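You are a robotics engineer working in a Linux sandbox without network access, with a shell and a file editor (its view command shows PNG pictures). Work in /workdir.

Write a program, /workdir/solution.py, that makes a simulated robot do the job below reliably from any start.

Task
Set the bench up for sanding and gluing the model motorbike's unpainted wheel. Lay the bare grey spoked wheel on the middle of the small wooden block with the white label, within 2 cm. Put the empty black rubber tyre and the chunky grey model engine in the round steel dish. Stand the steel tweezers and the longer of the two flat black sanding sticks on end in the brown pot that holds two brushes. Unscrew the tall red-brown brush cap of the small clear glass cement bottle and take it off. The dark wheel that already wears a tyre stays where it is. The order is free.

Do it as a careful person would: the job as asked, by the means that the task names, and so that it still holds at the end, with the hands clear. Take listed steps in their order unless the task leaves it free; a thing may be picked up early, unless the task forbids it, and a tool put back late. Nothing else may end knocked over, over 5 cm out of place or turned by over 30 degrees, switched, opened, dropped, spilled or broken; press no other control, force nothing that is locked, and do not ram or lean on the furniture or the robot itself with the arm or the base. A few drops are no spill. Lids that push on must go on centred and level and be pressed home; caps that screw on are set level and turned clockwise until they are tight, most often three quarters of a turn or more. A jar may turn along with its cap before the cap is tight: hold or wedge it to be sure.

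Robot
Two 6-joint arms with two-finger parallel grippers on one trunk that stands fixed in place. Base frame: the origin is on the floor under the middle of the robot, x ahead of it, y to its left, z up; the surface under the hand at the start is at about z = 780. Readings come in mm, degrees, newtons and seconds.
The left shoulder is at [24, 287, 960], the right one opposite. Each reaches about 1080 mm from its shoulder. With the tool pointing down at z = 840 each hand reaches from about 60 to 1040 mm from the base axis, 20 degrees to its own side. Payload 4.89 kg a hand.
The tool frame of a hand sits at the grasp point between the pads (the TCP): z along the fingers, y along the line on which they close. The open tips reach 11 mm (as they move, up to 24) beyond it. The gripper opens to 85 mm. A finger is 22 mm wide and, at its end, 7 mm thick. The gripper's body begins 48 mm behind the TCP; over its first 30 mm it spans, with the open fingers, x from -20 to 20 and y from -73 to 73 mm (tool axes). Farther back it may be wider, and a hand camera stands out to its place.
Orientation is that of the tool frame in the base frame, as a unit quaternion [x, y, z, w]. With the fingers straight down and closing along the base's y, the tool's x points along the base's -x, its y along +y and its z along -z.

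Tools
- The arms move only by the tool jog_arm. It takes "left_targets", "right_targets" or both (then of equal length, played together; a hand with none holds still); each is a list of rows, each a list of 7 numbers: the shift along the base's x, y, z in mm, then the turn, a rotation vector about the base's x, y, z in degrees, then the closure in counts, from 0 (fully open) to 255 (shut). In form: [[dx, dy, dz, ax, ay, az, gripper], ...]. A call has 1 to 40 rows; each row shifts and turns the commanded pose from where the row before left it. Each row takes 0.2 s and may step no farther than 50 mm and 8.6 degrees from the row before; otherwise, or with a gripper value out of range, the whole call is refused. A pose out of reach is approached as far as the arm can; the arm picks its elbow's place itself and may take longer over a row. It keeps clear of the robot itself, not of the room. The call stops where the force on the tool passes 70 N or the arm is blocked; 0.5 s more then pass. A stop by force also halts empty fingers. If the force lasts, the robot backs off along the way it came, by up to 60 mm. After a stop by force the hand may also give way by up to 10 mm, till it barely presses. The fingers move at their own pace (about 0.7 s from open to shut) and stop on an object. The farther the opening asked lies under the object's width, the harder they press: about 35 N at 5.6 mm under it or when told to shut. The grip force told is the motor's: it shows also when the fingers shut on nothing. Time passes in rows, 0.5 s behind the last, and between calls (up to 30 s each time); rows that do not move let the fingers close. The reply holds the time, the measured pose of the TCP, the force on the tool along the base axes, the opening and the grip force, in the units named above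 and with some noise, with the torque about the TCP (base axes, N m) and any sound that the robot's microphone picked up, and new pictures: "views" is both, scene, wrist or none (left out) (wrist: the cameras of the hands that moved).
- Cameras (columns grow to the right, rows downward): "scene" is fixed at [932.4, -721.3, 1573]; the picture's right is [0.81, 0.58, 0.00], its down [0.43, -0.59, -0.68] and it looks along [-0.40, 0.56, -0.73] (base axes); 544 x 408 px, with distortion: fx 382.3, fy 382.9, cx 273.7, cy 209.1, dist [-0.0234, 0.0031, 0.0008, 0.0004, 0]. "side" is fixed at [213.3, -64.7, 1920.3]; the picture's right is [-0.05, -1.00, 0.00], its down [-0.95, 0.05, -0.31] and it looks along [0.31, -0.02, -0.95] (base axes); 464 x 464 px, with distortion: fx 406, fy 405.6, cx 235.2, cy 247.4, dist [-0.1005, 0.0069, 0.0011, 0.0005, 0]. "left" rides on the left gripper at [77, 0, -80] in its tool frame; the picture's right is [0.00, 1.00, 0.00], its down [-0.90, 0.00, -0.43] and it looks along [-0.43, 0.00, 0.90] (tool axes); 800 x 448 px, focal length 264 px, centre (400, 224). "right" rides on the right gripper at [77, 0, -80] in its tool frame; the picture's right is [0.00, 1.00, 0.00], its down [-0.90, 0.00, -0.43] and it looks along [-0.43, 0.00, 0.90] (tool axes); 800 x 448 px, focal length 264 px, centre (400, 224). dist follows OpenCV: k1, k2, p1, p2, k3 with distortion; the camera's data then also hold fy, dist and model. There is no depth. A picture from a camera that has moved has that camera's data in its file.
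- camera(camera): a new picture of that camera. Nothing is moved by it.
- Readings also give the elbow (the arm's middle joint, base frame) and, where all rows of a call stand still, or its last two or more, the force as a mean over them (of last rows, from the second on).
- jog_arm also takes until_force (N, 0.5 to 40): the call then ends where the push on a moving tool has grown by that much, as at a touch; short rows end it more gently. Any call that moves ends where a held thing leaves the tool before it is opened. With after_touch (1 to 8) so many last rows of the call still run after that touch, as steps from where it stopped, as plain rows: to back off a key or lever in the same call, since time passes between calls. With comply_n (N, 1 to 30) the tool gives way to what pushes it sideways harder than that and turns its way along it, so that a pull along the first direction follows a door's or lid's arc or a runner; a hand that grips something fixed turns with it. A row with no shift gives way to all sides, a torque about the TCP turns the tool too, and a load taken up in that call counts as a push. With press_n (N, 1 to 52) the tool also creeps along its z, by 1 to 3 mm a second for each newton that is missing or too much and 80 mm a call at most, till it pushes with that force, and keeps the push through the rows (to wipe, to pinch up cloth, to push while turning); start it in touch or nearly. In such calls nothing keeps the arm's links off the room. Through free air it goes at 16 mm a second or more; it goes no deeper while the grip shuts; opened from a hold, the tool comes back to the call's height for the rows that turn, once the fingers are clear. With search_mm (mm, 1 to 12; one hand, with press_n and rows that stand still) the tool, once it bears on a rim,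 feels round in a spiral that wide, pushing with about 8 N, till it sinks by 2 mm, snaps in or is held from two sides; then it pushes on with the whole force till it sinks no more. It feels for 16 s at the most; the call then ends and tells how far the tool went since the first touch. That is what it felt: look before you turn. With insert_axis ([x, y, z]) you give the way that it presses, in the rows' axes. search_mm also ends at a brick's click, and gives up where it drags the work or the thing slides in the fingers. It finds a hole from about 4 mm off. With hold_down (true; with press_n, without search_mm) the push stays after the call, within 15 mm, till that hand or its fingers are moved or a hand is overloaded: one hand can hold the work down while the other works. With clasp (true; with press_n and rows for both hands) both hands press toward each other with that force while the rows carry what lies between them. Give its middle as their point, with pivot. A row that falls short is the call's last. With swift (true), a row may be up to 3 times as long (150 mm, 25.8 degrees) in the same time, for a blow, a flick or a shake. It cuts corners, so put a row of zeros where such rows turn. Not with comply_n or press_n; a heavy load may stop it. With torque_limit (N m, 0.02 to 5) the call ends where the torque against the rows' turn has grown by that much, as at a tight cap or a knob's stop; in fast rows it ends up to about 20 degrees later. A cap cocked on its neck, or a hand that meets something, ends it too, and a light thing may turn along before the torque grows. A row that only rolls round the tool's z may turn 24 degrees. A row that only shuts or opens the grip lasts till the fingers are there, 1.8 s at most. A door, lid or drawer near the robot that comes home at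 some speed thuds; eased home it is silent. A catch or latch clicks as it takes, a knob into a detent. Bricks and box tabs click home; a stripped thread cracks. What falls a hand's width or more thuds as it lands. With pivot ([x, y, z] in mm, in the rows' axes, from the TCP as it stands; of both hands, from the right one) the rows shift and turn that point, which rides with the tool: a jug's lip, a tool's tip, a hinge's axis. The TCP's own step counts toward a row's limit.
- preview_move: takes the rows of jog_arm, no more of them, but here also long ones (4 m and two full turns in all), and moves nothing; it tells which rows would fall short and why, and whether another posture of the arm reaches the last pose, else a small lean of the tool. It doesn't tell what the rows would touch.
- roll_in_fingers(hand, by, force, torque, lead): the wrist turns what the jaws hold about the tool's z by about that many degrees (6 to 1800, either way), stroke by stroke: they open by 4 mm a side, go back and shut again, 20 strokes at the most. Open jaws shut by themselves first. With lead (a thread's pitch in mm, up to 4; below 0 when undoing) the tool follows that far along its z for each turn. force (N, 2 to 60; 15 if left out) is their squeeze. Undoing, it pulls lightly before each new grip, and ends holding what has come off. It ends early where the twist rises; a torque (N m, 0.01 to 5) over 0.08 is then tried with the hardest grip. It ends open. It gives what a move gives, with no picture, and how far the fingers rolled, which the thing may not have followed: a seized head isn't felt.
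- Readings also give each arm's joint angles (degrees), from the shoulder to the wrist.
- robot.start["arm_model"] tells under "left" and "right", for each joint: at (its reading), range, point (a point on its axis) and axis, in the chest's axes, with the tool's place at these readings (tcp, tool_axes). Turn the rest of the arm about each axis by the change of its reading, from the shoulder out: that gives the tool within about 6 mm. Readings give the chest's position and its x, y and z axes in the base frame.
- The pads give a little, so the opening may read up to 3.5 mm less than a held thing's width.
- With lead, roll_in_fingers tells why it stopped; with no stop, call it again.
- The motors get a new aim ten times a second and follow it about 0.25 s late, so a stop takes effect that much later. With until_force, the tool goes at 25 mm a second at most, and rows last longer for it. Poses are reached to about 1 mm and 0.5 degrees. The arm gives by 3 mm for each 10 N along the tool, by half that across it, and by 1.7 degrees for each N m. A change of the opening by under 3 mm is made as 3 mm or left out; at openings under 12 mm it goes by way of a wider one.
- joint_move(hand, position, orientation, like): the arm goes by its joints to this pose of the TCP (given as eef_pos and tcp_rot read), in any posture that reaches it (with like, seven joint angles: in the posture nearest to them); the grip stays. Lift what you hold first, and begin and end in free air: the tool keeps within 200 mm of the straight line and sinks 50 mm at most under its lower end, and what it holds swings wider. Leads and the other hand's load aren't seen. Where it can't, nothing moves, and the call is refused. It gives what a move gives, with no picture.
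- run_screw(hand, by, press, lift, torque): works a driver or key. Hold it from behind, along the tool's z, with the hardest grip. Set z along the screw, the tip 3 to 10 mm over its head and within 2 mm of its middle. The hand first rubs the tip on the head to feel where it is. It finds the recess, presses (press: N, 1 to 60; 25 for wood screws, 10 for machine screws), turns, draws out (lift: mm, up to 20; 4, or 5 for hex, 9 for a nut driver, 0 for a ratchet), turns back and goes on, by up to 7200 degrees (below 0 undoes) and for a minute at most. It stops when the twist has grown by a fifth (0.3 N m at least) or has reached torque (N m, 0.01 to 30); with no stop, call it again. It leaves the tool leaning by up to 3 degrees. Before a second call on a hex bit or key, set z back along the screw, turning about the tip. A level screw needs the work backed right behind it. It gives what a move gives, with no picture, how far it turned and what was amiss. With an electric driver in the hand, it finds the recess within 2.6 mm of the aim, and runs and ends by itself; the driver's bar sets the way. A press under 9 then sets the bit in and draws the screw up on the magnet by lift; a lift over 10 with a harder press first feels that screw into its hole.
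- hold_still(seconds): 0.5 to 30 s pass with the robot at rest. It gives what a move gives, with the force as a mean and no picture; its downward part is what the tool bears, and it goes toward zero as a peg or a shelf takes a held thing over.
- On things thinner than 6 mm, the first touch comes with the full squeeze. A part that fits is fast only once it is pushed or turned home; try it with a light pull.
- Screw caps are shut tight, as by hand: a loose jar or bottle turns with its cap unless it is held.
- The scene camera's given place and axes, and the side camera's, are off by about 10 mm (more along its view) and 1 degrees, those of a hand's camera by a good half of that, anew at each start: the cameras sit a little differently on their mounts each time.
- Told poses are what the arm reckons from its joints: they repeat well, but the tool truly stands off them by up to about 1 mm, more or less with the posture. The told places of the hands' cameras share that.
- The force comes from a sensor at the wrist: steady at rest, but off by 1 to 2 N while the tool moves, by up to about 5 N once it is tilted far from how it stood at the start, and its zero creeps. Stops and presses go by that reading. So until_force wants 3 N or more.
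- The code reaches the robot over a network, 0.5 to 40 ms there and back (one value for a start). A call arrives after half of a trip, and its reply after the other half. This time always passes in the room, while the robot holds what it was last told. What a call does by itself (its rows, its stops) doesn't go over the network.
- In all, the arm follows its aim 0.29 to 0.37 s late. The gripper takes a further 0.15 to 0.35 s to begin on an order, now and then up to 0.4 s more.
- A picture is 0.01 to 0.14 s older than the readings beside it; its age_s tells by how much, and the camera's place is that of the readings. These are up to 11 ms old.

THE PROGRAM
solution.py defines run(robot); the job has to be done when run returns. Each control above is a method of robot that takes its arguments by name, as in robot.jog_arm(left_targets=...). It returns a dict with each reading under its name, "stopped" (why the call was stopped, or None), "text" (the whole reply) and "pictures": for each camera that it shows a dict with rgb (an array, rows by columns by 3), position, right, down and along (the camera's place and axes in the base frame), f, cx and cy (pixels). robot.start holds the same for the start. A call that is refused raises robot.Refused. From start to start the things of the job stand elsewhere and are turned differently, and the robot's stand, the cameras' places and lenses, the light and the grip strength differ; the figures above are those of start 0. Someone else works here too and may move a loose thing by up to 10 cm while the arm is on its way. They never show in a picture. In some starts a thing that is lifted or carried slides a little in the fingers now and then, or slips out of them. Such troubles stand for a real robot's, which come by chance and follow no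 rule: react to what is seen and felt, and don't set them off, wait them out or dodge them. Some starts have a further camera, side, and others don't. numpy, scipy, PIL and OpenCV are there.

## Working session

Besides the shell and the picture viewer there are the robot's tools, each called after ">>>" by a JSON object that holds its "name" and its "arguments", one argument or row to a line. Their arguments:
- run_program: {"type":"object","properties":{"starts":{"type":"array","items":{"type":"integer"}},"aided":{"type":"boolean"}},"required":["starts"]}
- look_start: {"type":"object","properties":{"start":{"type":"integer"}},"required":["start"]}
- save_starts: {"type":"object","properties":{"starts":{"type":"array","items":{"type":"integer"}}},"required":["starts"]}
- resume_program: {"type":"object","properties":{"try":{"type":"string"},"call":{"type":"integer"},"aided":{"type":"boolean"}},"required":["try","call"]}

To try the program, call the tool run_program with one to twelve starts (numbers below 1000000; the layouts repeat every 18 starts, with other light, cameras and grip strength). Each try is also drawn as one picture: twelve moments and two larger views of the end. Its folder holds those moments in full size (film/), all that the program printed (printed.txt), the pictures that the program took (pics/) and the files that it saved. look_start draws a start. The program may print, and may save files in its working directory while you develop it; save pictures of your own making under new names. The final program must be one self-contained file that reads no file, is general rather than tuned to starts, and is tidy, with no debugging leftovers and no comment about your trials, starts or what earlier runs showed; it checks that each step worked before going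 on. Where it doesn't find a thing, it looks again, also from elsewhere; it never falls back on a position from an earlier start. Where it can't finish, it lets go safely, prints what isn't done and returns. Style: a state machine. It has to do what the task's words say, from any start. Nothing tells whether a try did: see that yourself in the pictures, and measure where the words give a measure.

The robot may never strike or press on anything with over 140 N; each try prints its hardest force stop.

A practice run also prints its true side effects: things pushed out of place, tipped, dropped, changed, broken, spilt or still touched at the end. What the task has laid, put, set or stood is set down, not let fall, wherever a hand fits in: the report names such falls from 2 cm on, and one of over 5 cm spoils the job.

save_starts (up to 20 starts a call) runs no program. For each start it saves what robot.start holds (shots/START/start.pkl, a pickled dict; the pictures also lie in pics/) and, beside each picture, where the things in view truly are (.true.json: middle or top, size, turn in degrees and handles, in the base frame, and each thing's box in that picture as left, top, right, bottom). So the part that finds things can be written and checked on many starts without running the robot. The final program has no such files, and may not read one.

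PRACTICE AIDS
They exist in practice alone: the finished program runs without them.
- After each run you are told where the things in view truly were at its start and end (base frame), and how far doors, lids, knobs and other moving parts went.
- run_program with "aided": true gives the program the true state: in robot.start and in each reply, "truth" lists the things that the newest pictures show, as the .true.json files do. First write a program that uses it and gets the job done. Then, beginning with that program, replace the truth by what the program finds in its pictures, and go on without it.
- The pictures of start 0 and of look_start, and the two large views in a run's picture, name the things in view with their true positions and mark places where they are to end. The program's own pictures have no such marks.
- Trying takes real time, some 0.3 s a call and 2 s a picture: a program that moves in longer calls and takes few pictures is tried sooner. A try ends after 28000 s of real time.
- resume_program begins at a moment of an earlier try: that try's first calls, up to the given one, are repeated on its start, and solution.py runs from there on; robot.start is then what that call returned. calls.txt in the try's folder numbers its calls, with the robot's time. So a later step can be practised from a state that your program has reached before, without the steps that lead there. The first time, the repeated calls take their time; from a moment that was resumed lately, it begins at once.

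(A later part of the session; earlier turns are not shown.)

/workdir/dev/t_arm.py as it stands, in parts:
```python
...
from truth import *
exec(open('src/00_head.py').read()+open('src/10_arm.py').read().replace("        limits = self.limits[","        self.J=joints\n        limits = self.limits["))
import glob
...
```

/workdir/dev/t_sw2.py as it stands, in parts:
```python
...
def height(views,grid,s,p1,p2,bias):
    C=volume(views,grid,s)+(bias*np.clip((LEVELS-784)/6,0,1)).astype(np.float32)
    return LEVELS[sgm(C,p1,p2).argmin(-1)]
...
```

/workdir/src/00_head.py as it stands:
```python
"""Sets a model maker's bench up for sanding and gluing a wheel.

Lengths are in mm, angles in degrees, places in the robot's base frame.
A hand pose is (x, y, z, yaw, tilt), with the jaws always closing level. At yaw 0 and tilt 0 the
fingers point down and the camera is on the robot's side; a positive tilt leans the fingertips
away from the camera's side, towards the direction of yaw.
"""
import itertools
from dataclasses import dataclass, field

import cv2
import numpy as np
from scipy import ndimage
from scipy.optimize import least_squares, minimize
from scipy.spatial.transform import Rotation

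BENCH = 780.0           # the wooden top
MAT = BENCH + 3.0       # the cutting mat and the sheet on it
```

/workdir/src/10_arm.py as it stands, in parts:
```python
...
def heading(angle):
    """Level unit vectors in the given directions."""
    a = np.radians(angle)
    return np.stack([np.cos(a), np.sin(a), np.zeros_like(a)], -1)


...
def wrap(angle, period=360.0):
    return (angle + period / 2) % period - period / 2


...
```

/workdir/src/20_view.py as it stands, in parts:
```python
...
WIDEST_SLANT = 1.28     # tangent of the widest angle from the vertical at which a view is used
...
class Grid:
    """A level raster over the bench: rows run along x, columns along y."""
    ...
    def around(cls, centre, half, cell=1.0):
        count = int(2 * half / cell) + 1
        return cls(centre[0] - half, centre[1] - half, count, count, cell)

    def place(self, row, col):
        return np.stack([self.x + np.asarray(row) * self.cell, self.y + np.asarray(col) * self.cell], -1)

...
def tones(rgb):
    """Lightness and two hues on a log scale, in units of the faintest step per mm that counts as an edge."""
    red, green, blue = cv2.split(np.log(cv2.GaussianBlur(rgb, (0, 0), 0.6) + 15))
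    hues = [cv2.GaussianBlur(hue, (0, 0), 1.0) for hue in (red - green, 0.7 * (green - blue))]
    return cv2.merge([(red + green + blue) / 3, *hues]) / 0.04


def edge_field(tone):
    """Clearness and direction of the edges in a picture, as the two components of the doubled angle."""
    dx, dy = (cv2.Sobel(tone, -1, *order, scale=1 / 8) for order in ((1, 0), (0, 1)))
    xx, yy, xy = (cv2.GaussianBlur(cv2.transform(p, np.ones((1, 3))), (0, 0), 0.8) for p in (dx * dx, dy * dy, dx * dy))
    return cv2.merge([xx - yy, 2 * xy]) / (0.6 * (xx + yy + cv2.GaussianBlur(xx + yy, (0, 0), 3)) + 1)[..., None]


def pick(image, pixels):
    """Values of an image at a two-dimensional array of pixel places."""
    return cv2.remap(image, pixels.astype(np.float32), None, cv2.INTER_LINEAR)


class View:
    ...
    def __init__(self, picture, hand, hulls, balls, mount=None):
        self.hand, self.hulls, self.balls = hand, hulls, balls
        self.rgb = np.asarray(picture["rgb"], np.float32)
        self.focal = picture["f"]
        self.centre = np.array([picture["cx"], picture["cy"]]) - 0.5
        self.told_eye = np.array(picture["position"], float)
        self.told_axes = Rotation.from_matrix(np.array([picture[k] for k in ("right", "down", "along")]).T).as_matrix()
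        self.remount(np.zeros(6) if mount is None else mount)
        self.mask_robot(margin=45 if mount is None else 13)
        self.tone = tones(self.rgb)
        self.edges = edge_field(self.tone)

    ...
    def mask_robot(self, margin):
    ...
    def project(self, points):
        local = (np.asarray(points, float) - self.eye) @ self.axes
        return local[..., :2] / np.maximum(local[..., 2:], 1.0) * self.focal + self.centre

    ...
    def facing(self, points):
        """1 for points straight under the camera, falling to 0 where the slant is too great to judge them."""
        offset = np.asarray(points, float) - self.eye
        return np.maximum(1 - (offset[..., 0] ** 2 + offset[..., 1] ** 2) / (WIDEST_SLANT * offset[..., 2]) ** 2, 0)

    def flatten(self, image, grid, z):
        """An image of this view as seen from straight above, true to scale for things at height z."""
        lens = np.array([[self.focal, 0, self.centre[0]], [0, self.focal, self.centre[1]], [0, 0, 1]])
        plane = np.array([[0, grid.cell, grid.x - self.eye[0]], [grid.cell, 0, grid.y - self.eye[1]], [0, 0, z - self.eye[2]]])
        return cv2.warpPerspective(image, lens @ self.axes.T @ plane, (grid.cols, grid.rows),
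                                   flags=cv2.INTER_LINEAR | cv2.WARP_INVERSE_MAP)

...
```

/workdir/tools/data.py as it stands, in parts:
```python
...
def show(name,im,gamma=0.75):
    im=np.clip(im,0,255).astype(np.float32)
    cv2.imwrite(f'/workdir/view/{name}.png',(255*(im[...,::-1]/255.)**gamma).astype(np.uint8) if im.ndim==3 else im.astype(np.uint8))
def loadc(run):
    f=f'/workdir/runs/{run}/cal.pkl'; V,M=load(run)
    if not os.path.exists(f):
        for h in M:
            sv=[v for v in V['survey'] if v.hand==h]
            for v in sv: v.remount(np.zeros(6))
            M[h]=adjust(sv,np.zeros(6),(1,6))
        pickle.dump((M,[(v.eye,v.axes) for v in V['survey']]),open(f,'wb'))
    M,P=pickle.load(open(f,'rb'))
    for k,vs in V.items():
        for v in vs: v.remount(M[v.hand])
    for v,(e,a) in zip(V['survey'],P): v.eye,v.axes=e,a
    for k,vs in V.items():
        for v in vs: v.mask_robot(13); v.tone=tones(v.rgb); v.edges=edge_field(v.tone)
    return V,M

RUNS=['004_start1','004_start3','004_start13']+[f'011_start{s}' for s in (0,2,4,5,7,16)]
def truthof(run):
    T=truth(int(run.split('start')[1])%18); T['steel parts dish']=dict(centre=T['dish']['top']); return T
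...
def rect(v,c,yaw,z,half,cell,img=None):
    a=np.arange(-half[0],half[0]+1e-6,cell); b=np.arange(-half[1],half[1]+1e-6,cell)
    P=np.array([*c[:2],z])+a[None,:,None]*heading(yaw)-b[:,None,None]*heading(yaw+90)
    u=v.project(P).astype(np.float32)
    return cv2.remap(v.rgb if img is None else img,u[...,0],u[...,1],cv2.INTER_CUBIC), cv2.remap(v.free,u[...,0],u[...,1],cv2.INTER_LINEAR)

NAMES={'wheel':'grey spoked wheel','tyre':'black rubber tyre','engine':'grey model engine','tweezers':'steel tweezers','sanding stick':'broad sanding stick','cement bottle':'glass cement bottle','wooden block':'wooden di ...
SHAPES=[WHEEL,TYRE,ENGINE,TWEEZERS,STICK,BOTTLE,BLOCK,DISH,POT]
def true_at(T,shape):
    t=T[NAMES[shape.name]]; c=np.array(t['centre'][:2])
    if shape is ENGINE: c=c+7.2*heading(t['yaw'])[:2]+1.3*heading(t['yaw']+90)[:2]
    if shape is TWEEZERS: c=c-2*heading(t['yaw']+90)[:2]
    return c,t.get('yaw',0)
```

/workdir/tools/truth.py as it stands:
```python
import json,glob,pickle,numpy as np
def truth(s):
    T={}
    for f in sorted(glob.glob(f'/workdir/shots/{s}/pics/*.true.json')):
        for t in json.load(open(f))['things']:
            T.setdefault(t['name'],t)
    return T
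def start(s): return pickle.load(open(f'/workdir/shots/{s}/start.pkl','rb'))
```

View /workdir/view/a.png

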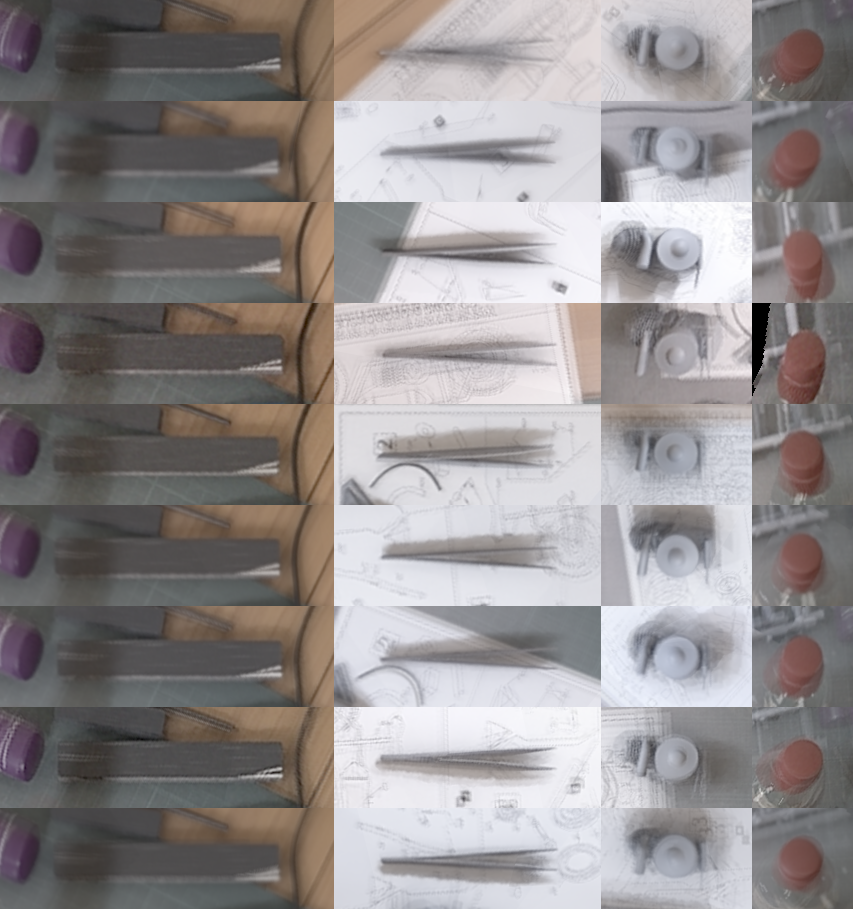

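View /workdir/view/b.png

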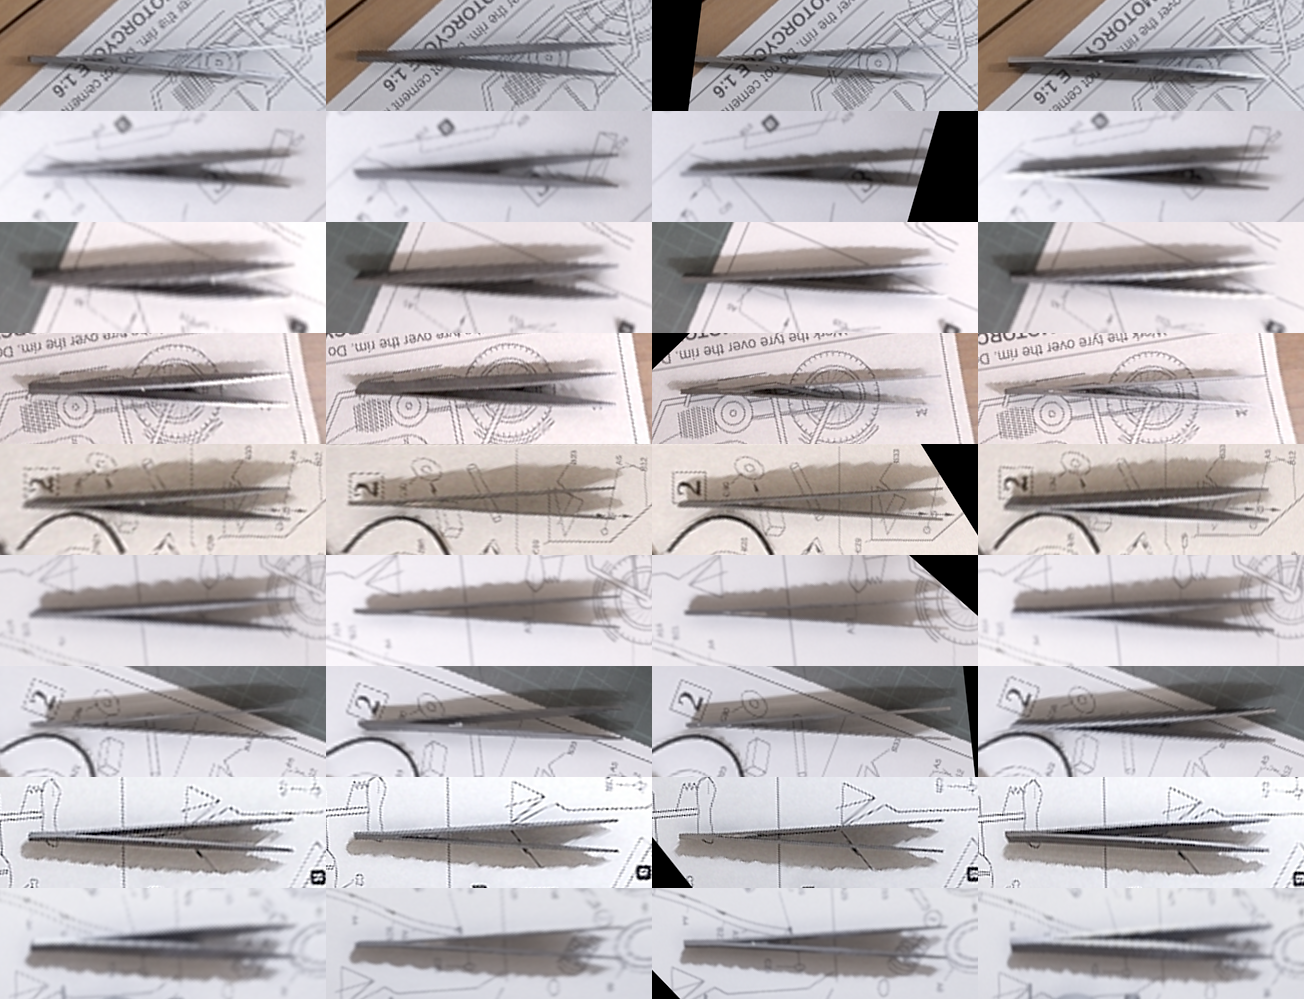

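```bash
cd /workdir && python - <<'E'
import re
s=open('tools/data.py').read()
s=s.replace("def loadc(run):","def loadc(run,keys=None):")
s=s.replace("""    for k,vs in V.items():
        for v in vs: v.mask_robot(13)""","""    V={k:vs for k,vs in V.items() if keys is None or k in keys}
    for k,vs in V.items():
        for v in vs: v.mask_robot(13)""")
open('tools/data.py','w').write(s)
E
cat > dev/v_eng.py <<'E'
import sys; sys.path.insert(0,'tools')
from data import *
out=[]
for sh,half,zs in ((ENGINE,(40,30),(796,803,806)),(STICK,(80,22),(787,))):
    acc={z:[] for z in zs}
    for run in RUNS:
        n=NAMES[sh.name]; V,M=loadc(run,[n]); T=truthof(run); c,yaw=true_at(T,sh)
        for z in zs:
            tot=0;w=1e-6
            for v in V[n]:
                im,fr=rect(v,c,yaw,z,half,0.2,v.tone); k=fr*v.facing([*c,z]); tot=tot+im[...,0]*k; w=w+k
            a=tot/w; acc[z].append(a-a[a.shape[0]//2-30:a.shape[0]//2+30,a.shape[1]//2-30:a.shape[1]//2+30].mean())
    ims=[]
    for z in zs:
        m=np.median(acc[z],0); im=np.clip(150+m*(6 if sh is ENGINE else 10),0,255); im=np.dstack([im]*3).astype(np.float32)
        for x in range(-half[0]//10*10,half[0]+1,10):
            for y in range(-half[1]//10*10,half[1]+1,10): cv2.circle(im,(int((x+half[0])/0.2),int((half[1]-y)/0.2)),1,(255,0,0) if x or y else (0,255,0),-1)
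        ims.append(im)
    out.append(np.hstack(ims))
W=max(o.shape[1] for o in out)
show('a',np.vstack([np.pad(o,((0,0),(0,W-o.shape[1]),(0,0))) for o in out]),1)
E
time python dev/v_eng.py; python dev/t_find.py close engine
```

```text
004_start1 0.5; 004_start3 0.6; 004_start13 1.1; 011_start0 0.5; 011_start2 0.5; 011_start4 0.5; 011_start5 0.5; 011_start7 0.5; 011_start16 0.5; 
engine         true 0.37..0.56 false 0.43 gap -0.06 err 1.3/2.4 z 782.9 rank 0.0 missed 0
 1 rank 0 0.45 d [ 1.  -0.4] z 784.1 a -0.5 | 0.17 [-210.  222.]
 3 rank 0 0.46 d [1.5 1.5] z 782.0 a -0.2 | 0.37 [-48. 300.]
13 rank 0 0.54 d [-0.2 -0.5] z 784.1 a 0.1 | 0.35 [-46. 299.]
 0 rank 0 0.45 d [-0.6 -1.4] z 782.9 a -2.5 | 0.29 [  5. 138.]
 2 rank 0 0.47 d [-0.1  1. ] z 779.0 a -0.8 | 0.15 [-268.  104.]
 4 rank 0 0.42 d [-0.6 -0. ] z 783.5 a -0.4 | 0.29 [ 13. 108.]
 5 rank 0 0.42 d [-1.4 -2. ] z 784.4 a 0.2 | 0.40 [-53. 296.]
 7 rank 0 0.56 d [-1.  0.] z 782.9 a -1.6 | 0.32 [ -6. 138.]
16 rank 0 0.37 d [ 0. -1.] z 782.9 a 0.6 | 0.43 [-52. 299.]
real	0m29.080s
user	0m16.604s
sys	0m2.904s
```

View /workdir/view/a.png

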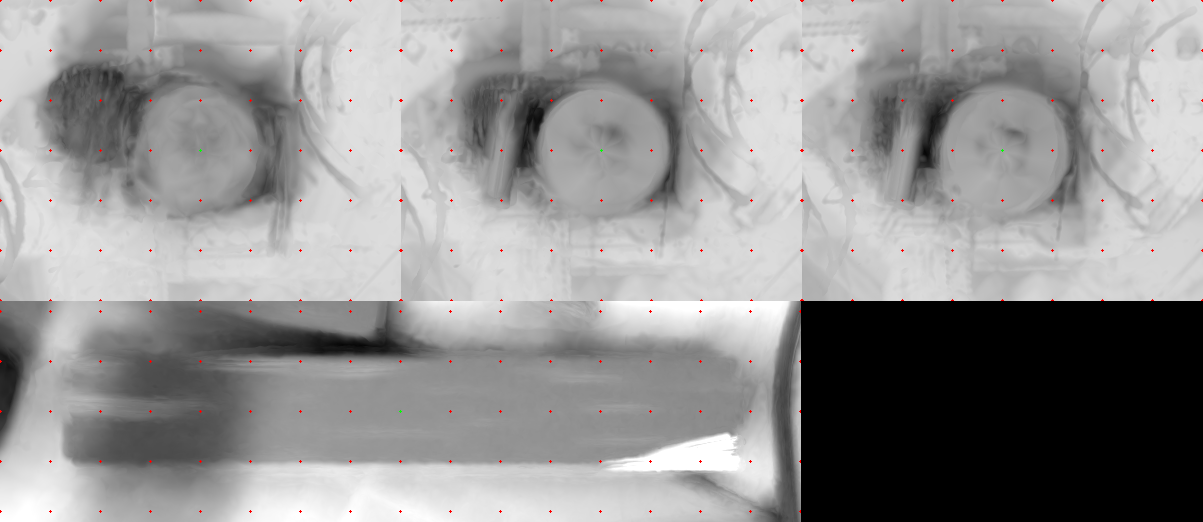

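```bash
cd /workdir && cp src/25_find.py dev/old_25_find.py && cat > src/25_find.py <<'E'


# ---------------------------------------------------------------------------- finding things

LIGHTER, REDDER = (0.2, 0, 0), (0, 0.15, -0.2)      # weights on the three tones


@dataclass
class Mark:
    """A part of a thing's looks, as pairs of points in its own frame, with z from its foot.

    Without a cue it is an edge, and each second point lies just along it from the first.
    With a cue, each first point shows more of that tone than the second."""
    first: np.ndarray
    second: np.ndarray
    cue: tuple = None


def ring(radius, z, parts=4):
    """A level circle in parts, running anticlockwise."""
    angles = np.linspace(0, 360, parts * max(int(radius / 2.5), 4), endpoint=False)
    return [Mark(radius * heading(a) + [0, 0, z], radius * heading(a) + heading(a + 90) + [0, 0, z]) for a in np.split(angles, parts)]


def edge(start, end, parts=1):
    """A straight edge in parts."""
    along = np.subtract(end, start)
    length = np.linalg.norm(along)
    count = parts * int(np.ceil(length / 3 / parts))
    points = start + along * ((np.arange(count) + 0.5) / count)[:, None]
    return [Mark(p, p + along / length) for p in np.split(points, parts)]


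def frame(x, y, z, parts=(1, 1)):
    """The four edges of a level rectangle between two values of x and two of y, running anticlockwise."""
    corners = [(x[0], y[0], z), (x[1], y[0], z), (x[1], y[1], z), (x[0], y[1], z)]
    return [mark for k in range(4) for mark in edge(corners[k], corners[(k + 1) % 4], parts[k % 2])]


def step(cue, edges, more, less):
    """Differences of tone across edges, between two places given as (to the right of the edge, above it)."""
    def beside(mark, right, up):
        return mark.first + right * np.cross(mark.second - mark.first, [0, 0, 1]) + [0, 0, up]
    return [Mark(beside(mark, *more), beside(mark, *less), cue) for mark in edges]


def in_room(poses, points):
    """Points of a thing's own frame in the room, for each of its poses (x, y, z, turn)."""
    poses = np.asarray(poses, float)[..., None, :]
    ahead = heading(poses[..., 3])
    x, y, z = np.asarray(points, float).T
    return poses[..., :3] + np.stack([x * ahead[..., 0] - y * ahead[..., 1], x * ahead[..., 1] + y * ahead[..., 0], z + ahead[..., 2]], -1)


class Shape:
    """What a kind of thing looks like from above.

    outline: the marks that are searched for; turns: the turns in which they are tried;
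    detail: further marks, which tell how a round outline is turned;
    blank: marks that the thing must not show; least: the score from which it counts as seen."""

    def __init__(self, name, outline, turns=(0,), detail=(), blank=(), least=0.4):
        self.name, self.outline, self.turns, self.least = name, outline, turns, least
        self.turnable = len(turns) > 1 or bool(detail)
        marks = [*outline, *detail, *blank]
        sizes = np.array([len(mark.first) for mark in marks])
        self.wanted = len(outline) + len(detail)
        self.first, self.second = np.vstack([m.first for m in marks]), np.vstack([m.second for m in marks])
        self.cues = np.repeat([m.cue or (0, 0, 0) for m in marks], sizes, 0)
        self.means = np.repeat(np.eye(len(marks)) / sizes, sizes, 0)


LEGS = edge((-52, -0.6, 6), (51, -6.3, 5), 3) + edge((51, 6.3, 5), (-52, 0.6, 6), 3)

WHEEL = Shape("wheel", ring(27.8, 8) + ring(20, 12) + step(LIGHTER, ring(20, 12), (4, 0), (-4, -4)))
TYRE = Shape("tyre", ring(30.3, 7) + ring(20, 8) + step(LIGHTER, ring(25, 11), (-18, -11), (0, 0))
             + step(LIGHTER, ring(27, 10, 2), (8, -5), (0, 0)), blank=ring(4.5, 13, 1))
ENGINE = Shape("engine", ring(13, 21.5) + ring(5, 21.5, 1),
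               detail=edge((-15, 11, 20), (-18, -10, 20)) + edge((-20, 11, 20), (-23, -10, 20)) + edge((15.5, 8, 16), (15.5, -20, 16))
               + step(LIGHTER, edge((-13.5, 8, 21), (-15, -2, 21)), (-5, 0), (0, 0))
               + step(LIGHTER, edge((-13.5, 8, 21), (-15, -2, 21)), (4.5, 0), (0, 0))
               + step(LIGHTER, edge((14.5, 4, 19), (14.5, -8, 19)), (5, 2), (0, 0))
               + step(LIGHTER, edge((-24, 11, 17), (-24, 1, 17)), (-16, 4), (0, 0)))
TWEEZERS = Shape("tweezers", LEGS + step(LIGHTER, LEGS, (14, -4), (0, -1)), turns=range(0, 360, 3),
                 blank=edge((-66, 0, 6), (-55, 0, 6)) + edge((55, 6.5, 5), (66, 7, 5))
                 + edge((55, -6.5, 5), (66, -7, 5)) + edge((30, 0, 5), (55, 0, 5)))
STICK = Shape("sanding stick", frame((-67, 67), (-10.8, 10.8), 5, (3, 1)) + step(LIGHTER, edge((50, -9, 4), (66, -8, 4)), (0, 0), (-9, 0))
              + step(LIGHTER, frame((-67, 67), (-10.8, 10.8), 4), (4, -2), (-5, 0)), turns=range(0, 360, 3),
              blank=edge((-50, 0, 5), (50, 0, 5)))
BOTTLE = Shape("cement bottle", ring(12, 57) + step(REDDER, ring(12, 57), (-5, 0), (7, 0)))
BLOCK = Shape("wooden block", frame((-49.5, 49.5), (-69.5, 69.5), 15) + frame((-35, 35), (-65, -37), 15), turns=range(0, 360, 3))
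DISH = Shape("steel dish", ring(54.5, 41.5, 8))
POT = Shape("brush pot", ring(36.5, 84) + ring(39.5, 84), detail=edge((8, 11, 55), (56, 11, 115)) + edge((8, -11, 55), (56, -11, 115)))


@dataclass
class Spot:
    """Where a thing is: the middle of its foot, its turn, and how well the pictures bear that out."""
    at: np.ndarray
    turn: float
    score: float = 0.0

    @property
    def pose(self):
        return np.array([*self.at, self.turn])

    def point(self, x, y, z):
        return in_room(self.pose, [[x, y, z]])[0]


def showing(views, shape, poses):
    """For each pose of a shape, how plainly the views show each of its marks (-1 to 1)."""
    poses = np.atleast_2d(poses)
    points, partners = in_room(poses, shape.first), in_room(poses, shape.second)
    total = seen = 0
    for view in views:
        first, second = view.project(points), view.project(partners)
        du, dv = np.moveaxis(second - first, -1, 0)
        edges = pick(view.edges, first)
        along = (edges[..., 0] * (dv * dv - du * du) - edges[..., 1] * 2 * du * dv) / (du * du + dv * dv + 1e-9)
        across = np.tanh(np.sum((pick(view.tone, first) - pick(view.tone, second)) * shape.cues, -1))
        weight = pick(view.free, first) * pick(view.free, second) * view.facing(poses[:, :3])[:, None]
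        total, seen = total + np.where(shape.cues.any(1), across, along) * weight, seen + weight
    return (total @ shape.means) / (seen @ shape.means + 0.1)


def match(views, shape, poses):
    """How well the views bear out each pose of a shape; a mark that is missing weighs more than one that is plain."""
    wanted, unwanted = np.hsplit(showing(views, shape, poses), [shape.wanted])
    return wanted.mean(1) - 0.5 * wanted.std(1) - 0.4 * np.maximum(unwanted, 0).sum(1) / max(unwanted.shape[1], 1)


def fit(views, shape, spot, heights):
    """The best match near a spot, with its foot between two heights."""
    views = [v for v in views if v.facing(spot.at) > 0]
    if not views:
        return Spot(spot.at, spot.turn, 0.0)
    pose = spot.pose
    for size in (2.0, 1.0, 0.4):
        if shape.turnable and len(shape.turns) == 1 and size > 0.5:
            tries = pose + np.arange(0, 360, 6)[:, None] * [0, 0, 0, 1]
            pose = tries[np.argmax(match(views, shape, tries))]
        ways = [[*heading(pose[3]), 0], [*heading(pose[3] + 90), 0], [0, 0, 1.5, 0], [0, 0, 0, shape.turnable * 0.8]]
        moves = size * np.vstack([np.zeros(4), *[k * np.array(ways) for k in (-1, 1, -2.5, 2.5)]])
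        for _ in range(6):
            tries = pose + moves
            tries[:, 2] = np.clip(tries[:, 2], *heights)
            best = np.argmax(match(views, shape, tries))
            pose = tries[best]
            if best == 0:
                break
    return Spot(pose[:3], wrap(pose[3]), float(match(views, shape, pose)[0]))


class Scan:
    """Views laid over one another on a grid, height by height."""

    def __init__(self, views, grid):
        self.views, self.grid, self.layers = views, grid, {}

    def layer(self, z):
        """What the views agree on at a height: the two components of the edges, and how each tone stands out."""
        if z not in self.layers:
            total = np.zeros((self.grid.rows, self.grid.cols, 5), np.float32)
            weights = np.full_like(total[..., :1], 0.15)
            for view in self.views:
                part, cells = self.grid.crop(view.eye, WIDEST_SLANT * (view.eye[2] - z))
                if part.rows > 8 and part.cols > 8:
                    weight = cv2.erode(view.weight(part, z), np.ones((5, 5), np.uint8))[..., None]
                    total[cells] += np.dstack([edge_field(view.flatten(view.tone, part, z)), view.flatten(view.ink, part, z)]) * weight
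                    weights[cells] += weight
            mean = total / weights
            mean[..., :2] -= 0.7 * cv2.GaussianBlur(mean[..., :2], (0, 0), 6 / self.grid.cell)
            self.layers[z] = mean
        return self.layers[z]

    def search(self, shape, foot, count):
        """The places where the outline of a shape fits best."""
        half = int(np.linalg.norm(np.vstack([shape.first, shape.second])[:, :2], axis=1).max() / self.grid.cell) + 2
        best, turns = np.full((2, self.grid.rows, self.grid.cols), -1.0, np.float32)
        images = {}
        for turn in shape.turns:
            kernels = {}
            for mark in shape.outline:
                first, second = (in_room([0, 0, 0, turn], p)[:, :2] for p in (mark.first, mark.second))
                dv, du = (second - first).T
                terms = [(mark.cue, first, 0.5), (mark.cue, second, -0.5)] if mark.cue else [(0, first, dv * dv - du * du), (1, first, -2 * du * dv)]
                for kind, points, weights in terms:
                    kernel = kernels.setdefault((4 * round((foot + mark.first[0, 2]) / 4), kind), np.zeros((2 * half + 1,) * 2, np.float32))
                    np.add.at(kernel, tuple(np.round(points / self.grid.cell).astype(int).T + half), weights / len(points))
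            for z, kind in kernels.keys() - images.keys():
                images[z, kind] = np.ascontiguousarray(self.layer(z)[..., kind] if kind in (0, 1) else np.tanh(self.layer(z)[..., 2:] @ np.float32(kind)))
            score = sum(cv2.filter2D(images[key], -1, kernel, borderType=cv2.BORDER_CONSTANT) for key, kernel in kernels.items())
            turns[score > best] = turn
            best = np.maximum(best, score)
        rows, cols = np.nonzero(best == ndimage.maximum_filter(best, int(20 / self.grid.cell)))
        order = np.argsort(-best[rows, cols])[:count]
        return [Spot(np.array([*self.grid.place(r, c), foot]), float(turns[r, c])) for r, c in zip(rows[order], cols[order])]
E
python - <<'E'
s=open('/workdir/src/20_view.py').read()
s=s.replace('''    def place(self, row, col):''','''    def crop(self, centre, half):
        """The part of the grid near a place, and the cells that it takes up."""
        ends = (np.asarray(centre)[:2] + [[-half], [half]] - [self.x, self.y]) / self.cell
        (top, left), (bottom, right) = np.clip(ends, 0, [self.rows, self.cols]).astype(int).tolist()
        return Grid(*self.place(top, left), bottom - top, right - left, self.cell), np.s_[top:bottom, left:right]

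    def place(self, row, col):''')
s=s.replace('''def edge_field(tone):''','''def ink(rgb):
    """How each tone stands out from the commonest one around it."""
    usual = cv2.medianBlur(np.ascontiguousarray(rgb[2::4, 2::4], np.uint8), 21)
    return tones(rgb) - cv2.resize(tones(usual.astype(np.float32)), rgb.shape[1::-1])


def edge_field(tone):''')
s=s.replace("""        self.tone = tones(self.rgb)
""","""        self.tone, self.ink = tones(self.rgb), ink(self.rgb)
""")
open('/workdir/src/20_view.py','w').write(s)
s=open('/workdir/tools/data.py').read()
s=s.replace("v.tone=tones(v.rgb);","v.tone=tones(v.rgb); v.ink=ink(v.rgb);")
open('/workdir/tools/data.py','w').write(s)
E
cat > dev/t_find.py <<'E'
import sys,os; os.environ['OMP_NUM_THREADS']=os.environ['OPENBLAS_NUM_THREADS']='1'; sys.path.insert(0,'tools')
from data import *
import multiprocessing as mp
cv2.setNumThreads(1)
mode=sys.argv[1]; only=[a for a in sys.argv[2:] if a!='-v']
shapes=[sh for sh in SHAPES if not only or any(o in sh.name for o in only)]
def one(run):
    V,M=loadc(run,['survey'] if mode=='survey' else [NAMES[s.name] for s in shapes]); T=truthof(run); t0=time.time(); out={}
    if mode=='survey': sc=Scan(V['survey'],Grid(130,-600,450,600,2.0))
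    for sh in shapes:
        c,yaw=true_at(T,sh); n=NAMES[sh.name]
        if mode=='close':
            if n not in V: continue
            sc=Scan(V[n],Grid.around(c,140,1.5))
        foot=780 if sh in (BLOCK,DISH,POT) else 782
        C=sc.search(sh,foot,8); F=[fit(sc.views,sh,k,(777,787)) for k in C]
        ok=[np.linalg.norm(f.at[:2]-c)<14 for f in F]
        tr=max([f for f,o in zip(F,ok) if o],key=lambda f:f.score,default=None); fa=max([f for f,o in zip(F,ok) if not o],key=lambda f:f.score)
        b=np.array(T['glass cement bottle']['centre'][:2]); d=lambda f:(f.at[:2]-c)@np.array([heading(yaw)[:2],heading(yaw+90)[:2]]).T
        out[sh.name]=([tr.score,fa.score,np.linalg.norm(tr.at[:2]-c),tr.at[2],ok.index(True)] if tr else [np.nan,fa.score]+[np.nan]*3,
          f"{run[9:]:>2} "+(f"rank {ok.index(True)} {tr.score:.2f} d {d(tr).round(1)} z {tr.at[2]:.1f} a {wrap(tr.turn-yaw) if sh.turnable else 0:.1f}" if tr else 'MISSED')+f" | {fa.score:.2f} {(fa.at[:2]-b).round()}",
          showing(sc.views,sh,tr.pose)[0] if tr else None)
    return out,time.time()-t0
with mp.Pool(2) as p: res=p.map(one,RUNS,1)
print('time',np.mean([r[1] for r in res]).round(1))
for sh in shapes:
    rs=[r[0][sh.name] for r in res if sh.name in r[0]]; v=np.array([r[0] for r in rs])
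    print(f"{sh.name:14} true {np.nanmin(v[:,0]):.2f}..{np.nanmax(v[:,0]):.2f} false {v[:,1].max():.2f} gap {np.nanmin(v[:,0]-v[:,1]):.2f} err {np.nanmean(v[:,2]):.1f}/{np.nanmax(v[:,2]):.1f} z {np.nanmean(v[:,3]):.1f} rank {np.nanmax(v[:,4])} missed {np.isnan(v[:,0]).sum()}")
    if '-v' in sys.argv:
        print('\n'.join(r[1] for r in rs)); m=np.array([r[2] for r in rs if r[2] is not None]); np.set_printoptions(linewidth=200); print(' mean',m.mean(0).round(2)); print(' min ',m.min(0).round(2))
E
time python dev/t_find.py close; time python dev/t_find.py survey
```

```text
time 11.6
wheel          true 0.60..0.65 false 0.30 gap 0.30 err 0.8/1.6 z 783.2 rank 0.0 missed 0
tyre           true 0.71..0.77 false 0.37 gap 0.35 err 1.3/2.1 z 783.8 rank 0.0 missed 0
engine         true 0.51..0.69 false 0.41 gap 0.15 err 1.1/1.7 z 783.1 rank 0.0 missed 0
tweezers       true 0.59..0.83 false 0.47 gap 0.12 err 3.4/11.8 z 782.0 rank 1.0 missed 0
sanding stick  true 0.38..0.45 false 0.26 gap 0.12 err 8.1/13.4 z 782.1 rank 0.0 missed 0
cement bottle  true 0.57..0.73 false 0.33 gap 0.38 err 1.2/2.1 z 782.4 rank 0.0 missed 0
wooden block   true 0.77..0.91 false 0.36 gap 0.44 err 0.9/1.5 z 779.9 rank 0.0 missed 0
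steel dish     true 0.70..0.78 false 0.13 gap 0.59 err 0.9/1.2 z 780.3 rank 0.0 missed 0
brush pot      true 0.49..0.56 false 0.21 gap 0.33 err 1.1/1.8 z 779.2 rank 0.0 missed 0
time 54.7
wheel          true 0.56..0.65 false 0.51 gap 0.08 err 1.3/2.2 z 782.4 rank 0.0 missed 0
tyre           true 0.60..0.70 false 0.38 gap 0.29 err 1.2/2.6 z 778.8 rank 0.0 missed 0
engine         true 0.43..0.57 false 0.49 gap -0.00 err 0.9/2.0 z 782.7 rank 3.0 missed 0
tweezers       true 0.62..0.78 false 0.65 gap 0.01 err 2.5/5.5 z 782.6 rank 6.0 missed 2
sanding stick  true 0.40..0.44 false 0.42 gap 0.03 err 6.0/11.2 z 782.5 rank 7.0 missed 7
cement bottle  true 0.41..0.59 false 0.54 gap -0.02 err 0.9/2.2 z 782.1 rank 3.0 missed 1
wooden block   true 0.61..0.85 false 0.35 gap 0.33 err 1.2/2.5 z 781.3 rank 0.0 missed 0
steel dish     true 0.60..0.72 false 0.23 gap 0.42 err 0.9/1.5 z 780.6 rank 0.0 missed 0
brush pot      true 0.46..0.55 false 0.19 gap 0.27 err 1.6/3.6 z 780.4 rank 0.0 missed 0
real	1m29.285s
user	2m19.802s
sys	0m6.047s

real	4m48.639s
user	7m45.379s
sys	0m3.674s
```

```bash
cd /workdir && time python dev/t_find.py close stick tweez engine -v
```

```text
time 7.1
engine         true 0.51..0.69 false 0.41 gap 0.15 err 1.1/1.7 z 783.1 rank 0.0 missed 0
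 1 rank 0 0.60 d [1.1 0.6] z 783.5 a -0.5 | 0.18 [-299.   93.]
 3 rank 0 0.54 d [-1.1  0.9] z 782.9 a -1.9 | 0.35 [  7. 105.]
13 rank 0 0.66 d [-0.7 -0.6] z 785.0 a 1.0 | 0.28 [-46. 300.]
 0 rank 0 0.69 d [-1.5  0.6] z 782.9 a -2.1 | 0.33 [  4. 138.]
 2 rank 0 0.60 d [ 0.6 -0. ] z 780.5 a 0.0 | 0.15 [-273.   43.]
 4 rank 0 0.54 d [0.6 0. ] z 783.5 a -4.2 | 0.29 [ -0. 148.]
 5 rank 0 0.56 d [1.7 0. ] z 783.5 a 0.3 | 0.41 [-54. 296.]
 7 rank 0 0.62 d [ 0.1 -0.9] z 782.6 a -2.3 | 0.37 [ 6. 93.]
16 rank 0 0.51 d [-0.1  0.5] z 783.5 a 0.2 | 0.33 [-54. 298.]
 mean [0.76 0.79 0.59 0.7  0.27 0.5  0.57 0.62 0.93 0.9  0.94 0.86]
 min  [0.56 0.58 0.31 0.47 0.14 0.31 0.29 0.52 0.86 0.74 0.83 0.7 ]
tweezers       true 0.59..0.83 false 0.47 gap 0.12 err 3.4/11.8 z 782.0 rank 1.0 missed 0
 1 rank 0 0.67 d [-4.8 -2.7] z 779.6 a 1.1 | 0.43 [-335.  170.]
 3 rank 0 0.76 d [ 3.4 -2.2] z 784.1 a -0.2 | 0.20 [-68. 287.]
13 rank 0 0.71 d [-0.6 -1.3] z 778.4 a -1.1 | 0.23 [-235.   49.]
 0 rank 1 0.67 d [-0. -1.] z 782.6 a 0.4 | 0.32 [-244.  313.]
 2 rank 0 0.81 d [ 0.2 -1.4] z 784.4 a 0.1 | 0.33 [ 25. 143.]
 4 rank 0 0.79 d [ 2.1 -1. ] z 782.9 a 0.3 | 0.47 [-335.  187.]
 5 rank 0 0.59 d [11.7 -1.5] z 781.4 a 0.6 | 0.46 [-80. -53.]
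 7 rank 0 0.83 d [ 0.6 -1.2] z 782.0 a 0.0 | 0.18 [-247.   58.]
16 rank 0 0.71 d [1.5 0.2] z 782.6 a 0.4 | 0.34 [ -1. 239.]
 mean [ 0.76  0.84  0.79  0.74  0.71  0.68  0.89  0.96  0.88  0.82  0.93  0.92  0.01 -0.01  0.03  0.11]
 min  [ 0.48  0.51  0.5   0.49  0.46  0.44  0.79  0.93  0.68  0.34  0.71  0.82 -0.2  -0.25 -0.37 -0.07]
sanding stick  true 0.38..0.45 false 0.26 gap 0.12 err 8.1/13.4 z 782.1 rank 0.0 missed 0
 1 rank 0 0.38 d [11.3  1. ] z 782.0 a -0.3 | 0.26 [-59. -78.]
 3 rank 0 0.39 d [11.4 -1. ] z 782.6 a -0.1 | 0.25 [-61. -77.]
13 rank 0 0.45 d [10.4  1.3] z 782.0 a 0.2 | 0.26 [-59. -78.]
 0 rank 0 0.40 d [10.8  1.7] z 782.0 a -0.3 | 0.23 [-59. -79.]
 2 rank 0 0.43 d [-0.7  0.5] z 782.0 a 0.5 | 0.23 [-60. -78.]
 4 rank 0 0.41 d [12.1  0.3] z 782.9 a -0.3 | 0.25 [-60. -77.]
 5 rank 0 0.41 d [13.4 -0.3] z 781.4 a -0.3 | 0.25 [-61. -78.]
 7 rank 0 0.41 d [ 1.6 -0. ] z 782.3 a 0.7 | 0.26 [-61. -78.]
16 rank 0 0.43 d [ 0.  -1.1] z 782.0 a 0.5 | 0.26 [-59. -75.]
 mean [ 0.68  0.87  0.6   0.64  0.59  0.84  0.66 -0.01  0.83  0.68  0.55  0.02  0.52  0.04]
 min  [ 0.54  0.79  0.46  0.28  0.54  0.75  0.47 -0.25  0.72  0.62  0.2  -0.16  0.3   0.01]
real	0m50.849s
user	1m16.568s
sys	0m2.823s
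```

```bash
cd /workdir && python - <<'E'
s=open('src/25_find.py').read()
a=s.index('    def search(self, shape, foot, count):')
s=s[:a]+'''    def search(self, shape, foot, count):
        """The places where the outline of a shape fits best, found by correlation."""
        size = (self.grid.rows, self.grid.cols)
        best, turns = np.full((2, *size), -1.0, np.float32)
        marks = [(mark, 1.0) for mark in shape.outline] + [(mark, -0.7) for mark in shape.blank]
        spectra = {}
        for turn in shape.turns:
            kernels = {}
            for mark, sign in marks:
                first, second = (in_room([0, 0, 0, turn], p)[:, :2] for p in (mark.first, mark.second))
                dv, du = (second - first).T
                terms = [(mark.cue, first, 0.5), (mark.cue, second, -0.5)] if mark.cue else [(0, first, dv * dv - du * du), (1, first, -2 * du * dv)]
                for kind, points, weights in terms:
                    kernel = kernels.setdefault((4 * round((foot + mark.first[0, 2]) / 4), kind), np.zeros(size, np.float32))
                    np.add.at(kernel, tuple(-np.round(points / self.grid.cell).astype(int).T), sign * weights / len(points))
            for z, kind in kernels.keys() - spectra.keys():
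                layer = self.layer(z)
                spectra[z, kind] = fft.rfft2(layer[..., kind] if kind in (0, 1) else np.tanh(layer[..., 2:] @ np.float32(kind)))
            score = fft.irfft2(sum(spectra[key] * fft.rfft2(kernel) for key, kernel in kernels.items()), size)
            turns[score > best] = turn
            best = np.maximum(best, score)
        rows, cols = np.nonzero(best == ndimage.maximum_filter(best, int(20 / self.grid.cell)))
        order = np.argsort(-best[rows, cols])[:count]
        return [Spot(np.array([*self.grid.place(r, c), foot]), float(turns[r, c])) for r, c in zip(rows[order], cols[order])]

    def find(self, shape, foot, leeway, count):
        """The likeliest spots of a thing whose foot is near a height, the best first."""
        spots, heights = self.search(shape, foot, 5 * count), (foot - leeway, foot + leeway)
        for sizes, keep in (((2.0,), count), ((2.0, 1.0, 0.4), count)):
            spots = sorted((fit(self.views, shape, spot, heights, sizes) for spot in spots), key=lambda spot: -spot.score)[:keep]
        return spots
'''
s=s.replace("def fit(views, shape, spot, heights):","def fit(views, shape, spot, heights, sizes=(2.0, 1.0, 0.4)):").replace("    for size in (2.0, 1.0, 0.4):","    for size in sizes:")
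s=s.replace("self.name, self.outline, self.turns, self.least = name, outline, turns, least","self.name, self.outline, self.blank, self.turns, self.least = name, outline, blank, turns, least")
a=s.index('LEGS = '); b=s.index('WHEEL = ')
s=s[:a]+'''def sides(length, widths, z, cuts):
    """The two long edges of a bar whose half width changes evenly, in parts between cuts along it."""
    def point(x, side):
        return x, side * np.interp(x, [-length / 2, length / 2], widths), z
    return [mark for a, b in zip(cuts, cuts[1:]) for mark in edge(point(a, -1), point(b, -1)) + edge(point(b, 1), point(a, 1))]


'''+s[b:]
a=s.index('TWEEZERS = '); b=s.index('BOTTLE = ')
s=s[:a]+'''TWEEZERS = Shape("tweezers", sides(104, (0.6, 6.3), 5.5, (-52, -42, -10, 20, 42, 51))
                 + step(LIGHTER, sides(104, (0.6, 6.3), 5, (-52, -42, 0, 42)), (14, -4), (0, 0)), turns=range(0, 360, 3),
                 blank=sides(104, (0.6, 6.8), 5, (55, 66)) + edge((-66, 0, 6), (-55, 0, 6)) + edge((30, 0, 5), (55, 0, 5))
                 + step(LIGHTER, edge((-64, 0, 4), (-55, 0, 4)), (10, 0), (0, 0)) + step(LIGHTER, edge((-55, 0, 4), (-64, 0, 4)), (10, 0), (0, 0)))
STICK = Shape("sanding stick", sides(134, (10.8, 10.8), 4.5, (-66, -54, -18, 18, 54, 66))
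              + edge((67, -9, 4), (67, 9, 4)) + edge((-67, 9, 4), (-67, -9, 4))
              + step(LIGHTER, edge((50, -9.5, 4), (66, -8, 4), 2), (0, 0), (-9, 0))
              + step(LIGHTER, sides(134, (10.8, 10.8), 4, (-60, 45)), (4, -2), (-5, 0)), turns=range(0, 360, 3),
              blank=sides(134, (10.8, 10.8), 4, (70, 82)) + sides(134, (10.8, 10.8), 4, (-82, -70)) + edge((-50, 0, 4), (50, 0, 4)))
'''+s[b:]
open('src/25_find.py','w').write(s)
s=open('src/00_head.py').read()
s=s.replace("from scipy import ndimage","from scipy import fft, ndimage")
open('src/00_head.py','w').write(s)
s=open('dev/t_find.py').read()
s=s.replace("C=sc.search(sh,foot,8); F=[fit(sc.views,sh,k,(777,787)) for k in C]","C=sc.search(sh,foot,100); F=sc.find(sh,foot,4,4); rank=([np.linalg.norm(f.at[:2]-c)<14 for f in C]+[True]).index(True); G=fit(sc.views,sh,Spot(np.array([*c,783]),yaw),(778,786))")
s=s.replace("ok.index(True)","rank").replace("key=lambda f:f.score)\n","key=lambda f:f.score,default=Spot(np.zeros(3),0))\n").replace("""+f" | {fa.score:.2f}""","""+f" G {G.score:.2f} {d(G).round(1)}"+f" | {fa.score:.2f}""").replace("else 'MISSED')","else f'MISSED {rank}')")
s=s.replace("Grid(130,-600,450,600,2.0)","Grid(130,-600,480,600,2.0)").replace("Grid.around(c,140,1.5)","Grid.around(c,143.5,1.5)")
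open('dev/t_find.py','w').write(s)
E
time python dev/t_find.py close stick tweez -v;  time python dev/t_find.py survey stick tweez -v
```

```text
time 5.7
tweezers       true 0.52..0.82 false 0.49 gap 0.07 err 2.2/5.5 z 781.9 rank 0.0 missed 0
 1 rank 0 0.63 d [-2.9 -2.6] z 780.5 a 0.6 G 0.62 [-3.  -2.4] | 0.34 [-335.  153.]
 3 rank 0 0.70 d [ 0.7 -2.3] z 783.5 a -0.7 G 0.71 [ 0.6 -2.4] | 0.23 [-51. 285.]
13 rank 0 0.69 d [-0.8 -0.7] z 781.4 a -0.8 G 0.69 [-0.4  0. ] | 0.26 [-227.   50.]
 0 rank 0 0.61 d [-1.5 -1. ] z 782.0 a 0.4 G 0.61 [-1.6 -1. ] | 0.39 [-336.  191.]
 2 rank 0 0.79 d [-0.2 -1.6] z 783.5 a 0.6 G 0.79 [-0.2 -1.6] | 0.35 [ 25. 145.]
 4 rank 0 0.75 d [ 1.5 -1. ] z 782.6 a 0.6 G 0.75 [ 1. -1.] | 0.48 [-333.  188.]
 5 rank 0 0.52 d [-4.7 -2.9] z 781.4 a 3.7 G 0.60 [ 3. -1.] | 0.44 [35. 69.]
 7 rank 0 0.82 d [-0.6 -1. ] z 781.4 a -0.3 G 0.82 [-0.4 -1. ] | 0.37 [-209.  177.]
16 rank 0 0.69 d [0.1 0.5] z 780.8 a 0.3 G 0.69 [0.6 0. ] | 0.49 [-99. 215.]
 mean [ 0.79  0.69  0.7   0.65  0.8   0.7   0.85  0.78  0.73  0.71  0.9   0.89  0.87  0.92  0.93  0.92  0.07 -0.02 -0.01  0.13  0.04  0.01]
 min  [ 0.45  0.31  0.27  0.35  0.47  0.36  0.43  0.53  0.38  0.49  0.77  0.74  0.43  0.84  0.77  0.74 -0.47 -0.35 -0.23 -0.03 -0.13 -0.18]
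sanding stick  true 0.44..0.53 false 0.24 gap 0.21 err 1.4/2.2 z 783.0 rank 0.0 missed 0
 1 rank 0 0.47 d [-0.   1.1] z 782.9 a 0.5 G 0.48 [-0.  1.] | 0.22 [-62. -48.]
 3 rank 0 0.44 d [-0.3 -1.5] z 782.6 a -0.3 G 0.45 [-0.  -1.4] | 0.23 [-63. -46.]
13 rank 0 0.53 d [0.4 1.1] z 783.5 a -0.1 G 0.53 [0.4 1. ] | 0.21 [-57. -76.]
 0 rank 0 0.49 d [1.4 1.8] z 783.5 a -0.3 G 0.50 [1.4 2. ] | 0.19 [-102. -193.]
 2 rank 0 0.50 d [-0.7 -0.2] z 782.9 a -0.1 G 0.50 [-0.6 -0. ] | 0.22 [-62. -47.]
 4 rank 0 0.48 d [0.7 0.2] z 783.5 a -0.3 G 0.48 [ 0.8 -0. ] | 0.22 [-63. -47.]
 5 rank 0 0.50 d [ 1.7 -0.3] z 782.6 a -0.3 G 0.50 [ 2.  -0.4] | 0.22 [-65. -47.]
 7 rank 0 0.49 d [ 1.7 -0.6] z 782.6 a -0.3 G 0.48 [ 1.6 -0. ] | 0.24 [-65. -47.]
16 rank 0 0.50 d [-0.3 -1.5] z 782.6 a -0.1 G 0.50 [-0.  -1.4] | 0.21 [-64. -46.]
 mean [ 0.6   0.32  0.66  0.69  0.88  0.89  0.77  0.8   0.92  0.74  0.3   0.3   0.96  0.92  0.82 -0.16 -0.38 -0.35  0.01 -0.32  0.06]
 min  [ 0.51  0.06  0.56  0.63  0.76  0.84  0.67  0.71  0.72  0.57  0.13  0.17  0.95  0.82  0.79 -0.3  -0.49 -0.48 -0.06 -0.44  0.03]
time 25.9
tweezers       true 0.57..0.78 false 0.58 gap -0.00 err 1.7/2.6 z 781.4 rank 3.0 missed 0
 1 rank 3 0.59 d [-1.9 -1.2] z 779.5 a 0.7 G 0.59 [-2.  -1.3] | 0.48 [-613.   53.]
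 3 rank 2 0.71 d [ 0.9 -2. ] z 786.0 a -0.4 G 0.71 [ 1. -2.] | 0.52 [-422.  414.]
13 rank 0 0.76 d [-0.1 -1.5] z 779.0 a -0.8 G 0.75 [ 0.4 -0. ] | 0.50 [-141.  378.]
 0 rank 2 0.71 d [ 0.1 -1.3] z 778.0 a -0.4 G 0.71 [ 0.  -1.4] | 0.47 [-141.  378.]
 2 rank 0 0.74 d [ 0.2 -1. ] z 784.4 a 0.6 G 0.74 [ 0.2 -0.8] | 0.58 [-139.  378.]
 4 rank 2 0.57 d [-0.2 -2.6] z 780.5 a 173.3 G 0.70 [ 0.6 -1. ] | 0.56 [-140.  378.]
 5 rank 2 0.57 d [ 1.8 -1.5] z 783.5 a 1.2 G 0.57 [ 2.  -1.6] | 0.57 [-408.  564.]
 7 rank 2 0.78 d [ 0.4 -0.6] z 778.0 a -0.3 G 0.78 [ 0.4 -0. ] | 0.47 [-139.  380.]
16 rank 2 0.68 d [ 0.5 -1. ] z 783.5 a -0.2 G 0.68 [ 0.2 -1. ] | 0.51 [-380.  429.]
 mean [ 0.68  0.71  0.69  0.75  0.74  0.75  0.77  0.81  0.63  0.68  0.85  0.89  0.89  0.89  0.94  0.89  0.04 -0.04  0.    0.16  0.01 -0.06]
 min  [ 0.45  0.43  0.46  0.54  0.38  0.58  0.45  0.59  0.4   0.38  0.48  0.77  0.74  0.63  0.85  0.67 -0.5  -0.56 -0.22  0.04 -0.31 -0.35]
sanding stick  true 0.41..0.51 false 0.57 gap -0.06 err 1.4/2.2 z 782.4 rank 9.0 missed 0
 1 rank 6 0.41 d [0.8 0.1] z 782.0 a -0.6 G 0.41 [0.4 0.4] | 0.34 [-609.  130.]
 3 rank 6 0.44 d [-0.5 -1.2] z 782.0 a -0.9 G 0.44 [-0.4 -2. ] | 0.42 [-659.  -79.]
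13 rank 5 0.50 d [0.7 0.2] z 781.4 a -0.3 G 0.50 [ 1.4 -1. ] | 0.57 [-438.  395.]
 0 rank 9 0.44 d [1.6 1. ] z 782.0 a -0.6 G 0.44 [2.  0.4] | 0.41 [-761. -109.]
 2 rank 2 0.51 d [ 0.4 -1. ] z 784.1 a -0.6 G 0.50 [-0.  -0.4] | 0.44 [-709.  208.]
 4 rank 4 0.48 d [ 0.5 -0.8] z 782.6 a -0.3 G 0.48 [ 0.6 -1. ] | 0.42 [-660. -204.]
 5 rank 3 0.47 d [ 1.5 -0.7] z 782.0 a -0.3 G 0.48 [ 1.4 -0.6] | 0.39 [-659.  310.]
 7 rank 3 0.45 d [ 1.9 -1.1] z 782.0 a -0.6 G 0.46 [ 2. -1.] | 0.29 [-609.    0.]
16 rank 1 0.43 d [ 0.1 -2.2] z 783.5 a 0.2 G 0.43 [-0. -2.] | 0.37 [-609. -191.]
 mean [ 0.34  0.26  0.63  0.66  0.91  0.74  0.8   0.76  0.88  0.86  0.27  0.16  0.95  0.95  0.72  0.   -0.54 -0.36  0.06 -0.45  0.03]
 min  [ 0.15  0.08  0.49  0.58  0.79  0.69  0.73  0.67  0.78  0.77  0.11  0.04  0.89  0.89  0.67 -0.21 -0.56 -0.47  0.01 -0.57  0.  ]
real	0m38.463s
user	0m57.401s
sys	0m2.637s

real	2m20.610s
user	3m53.478s
sys	0m3.166s
```

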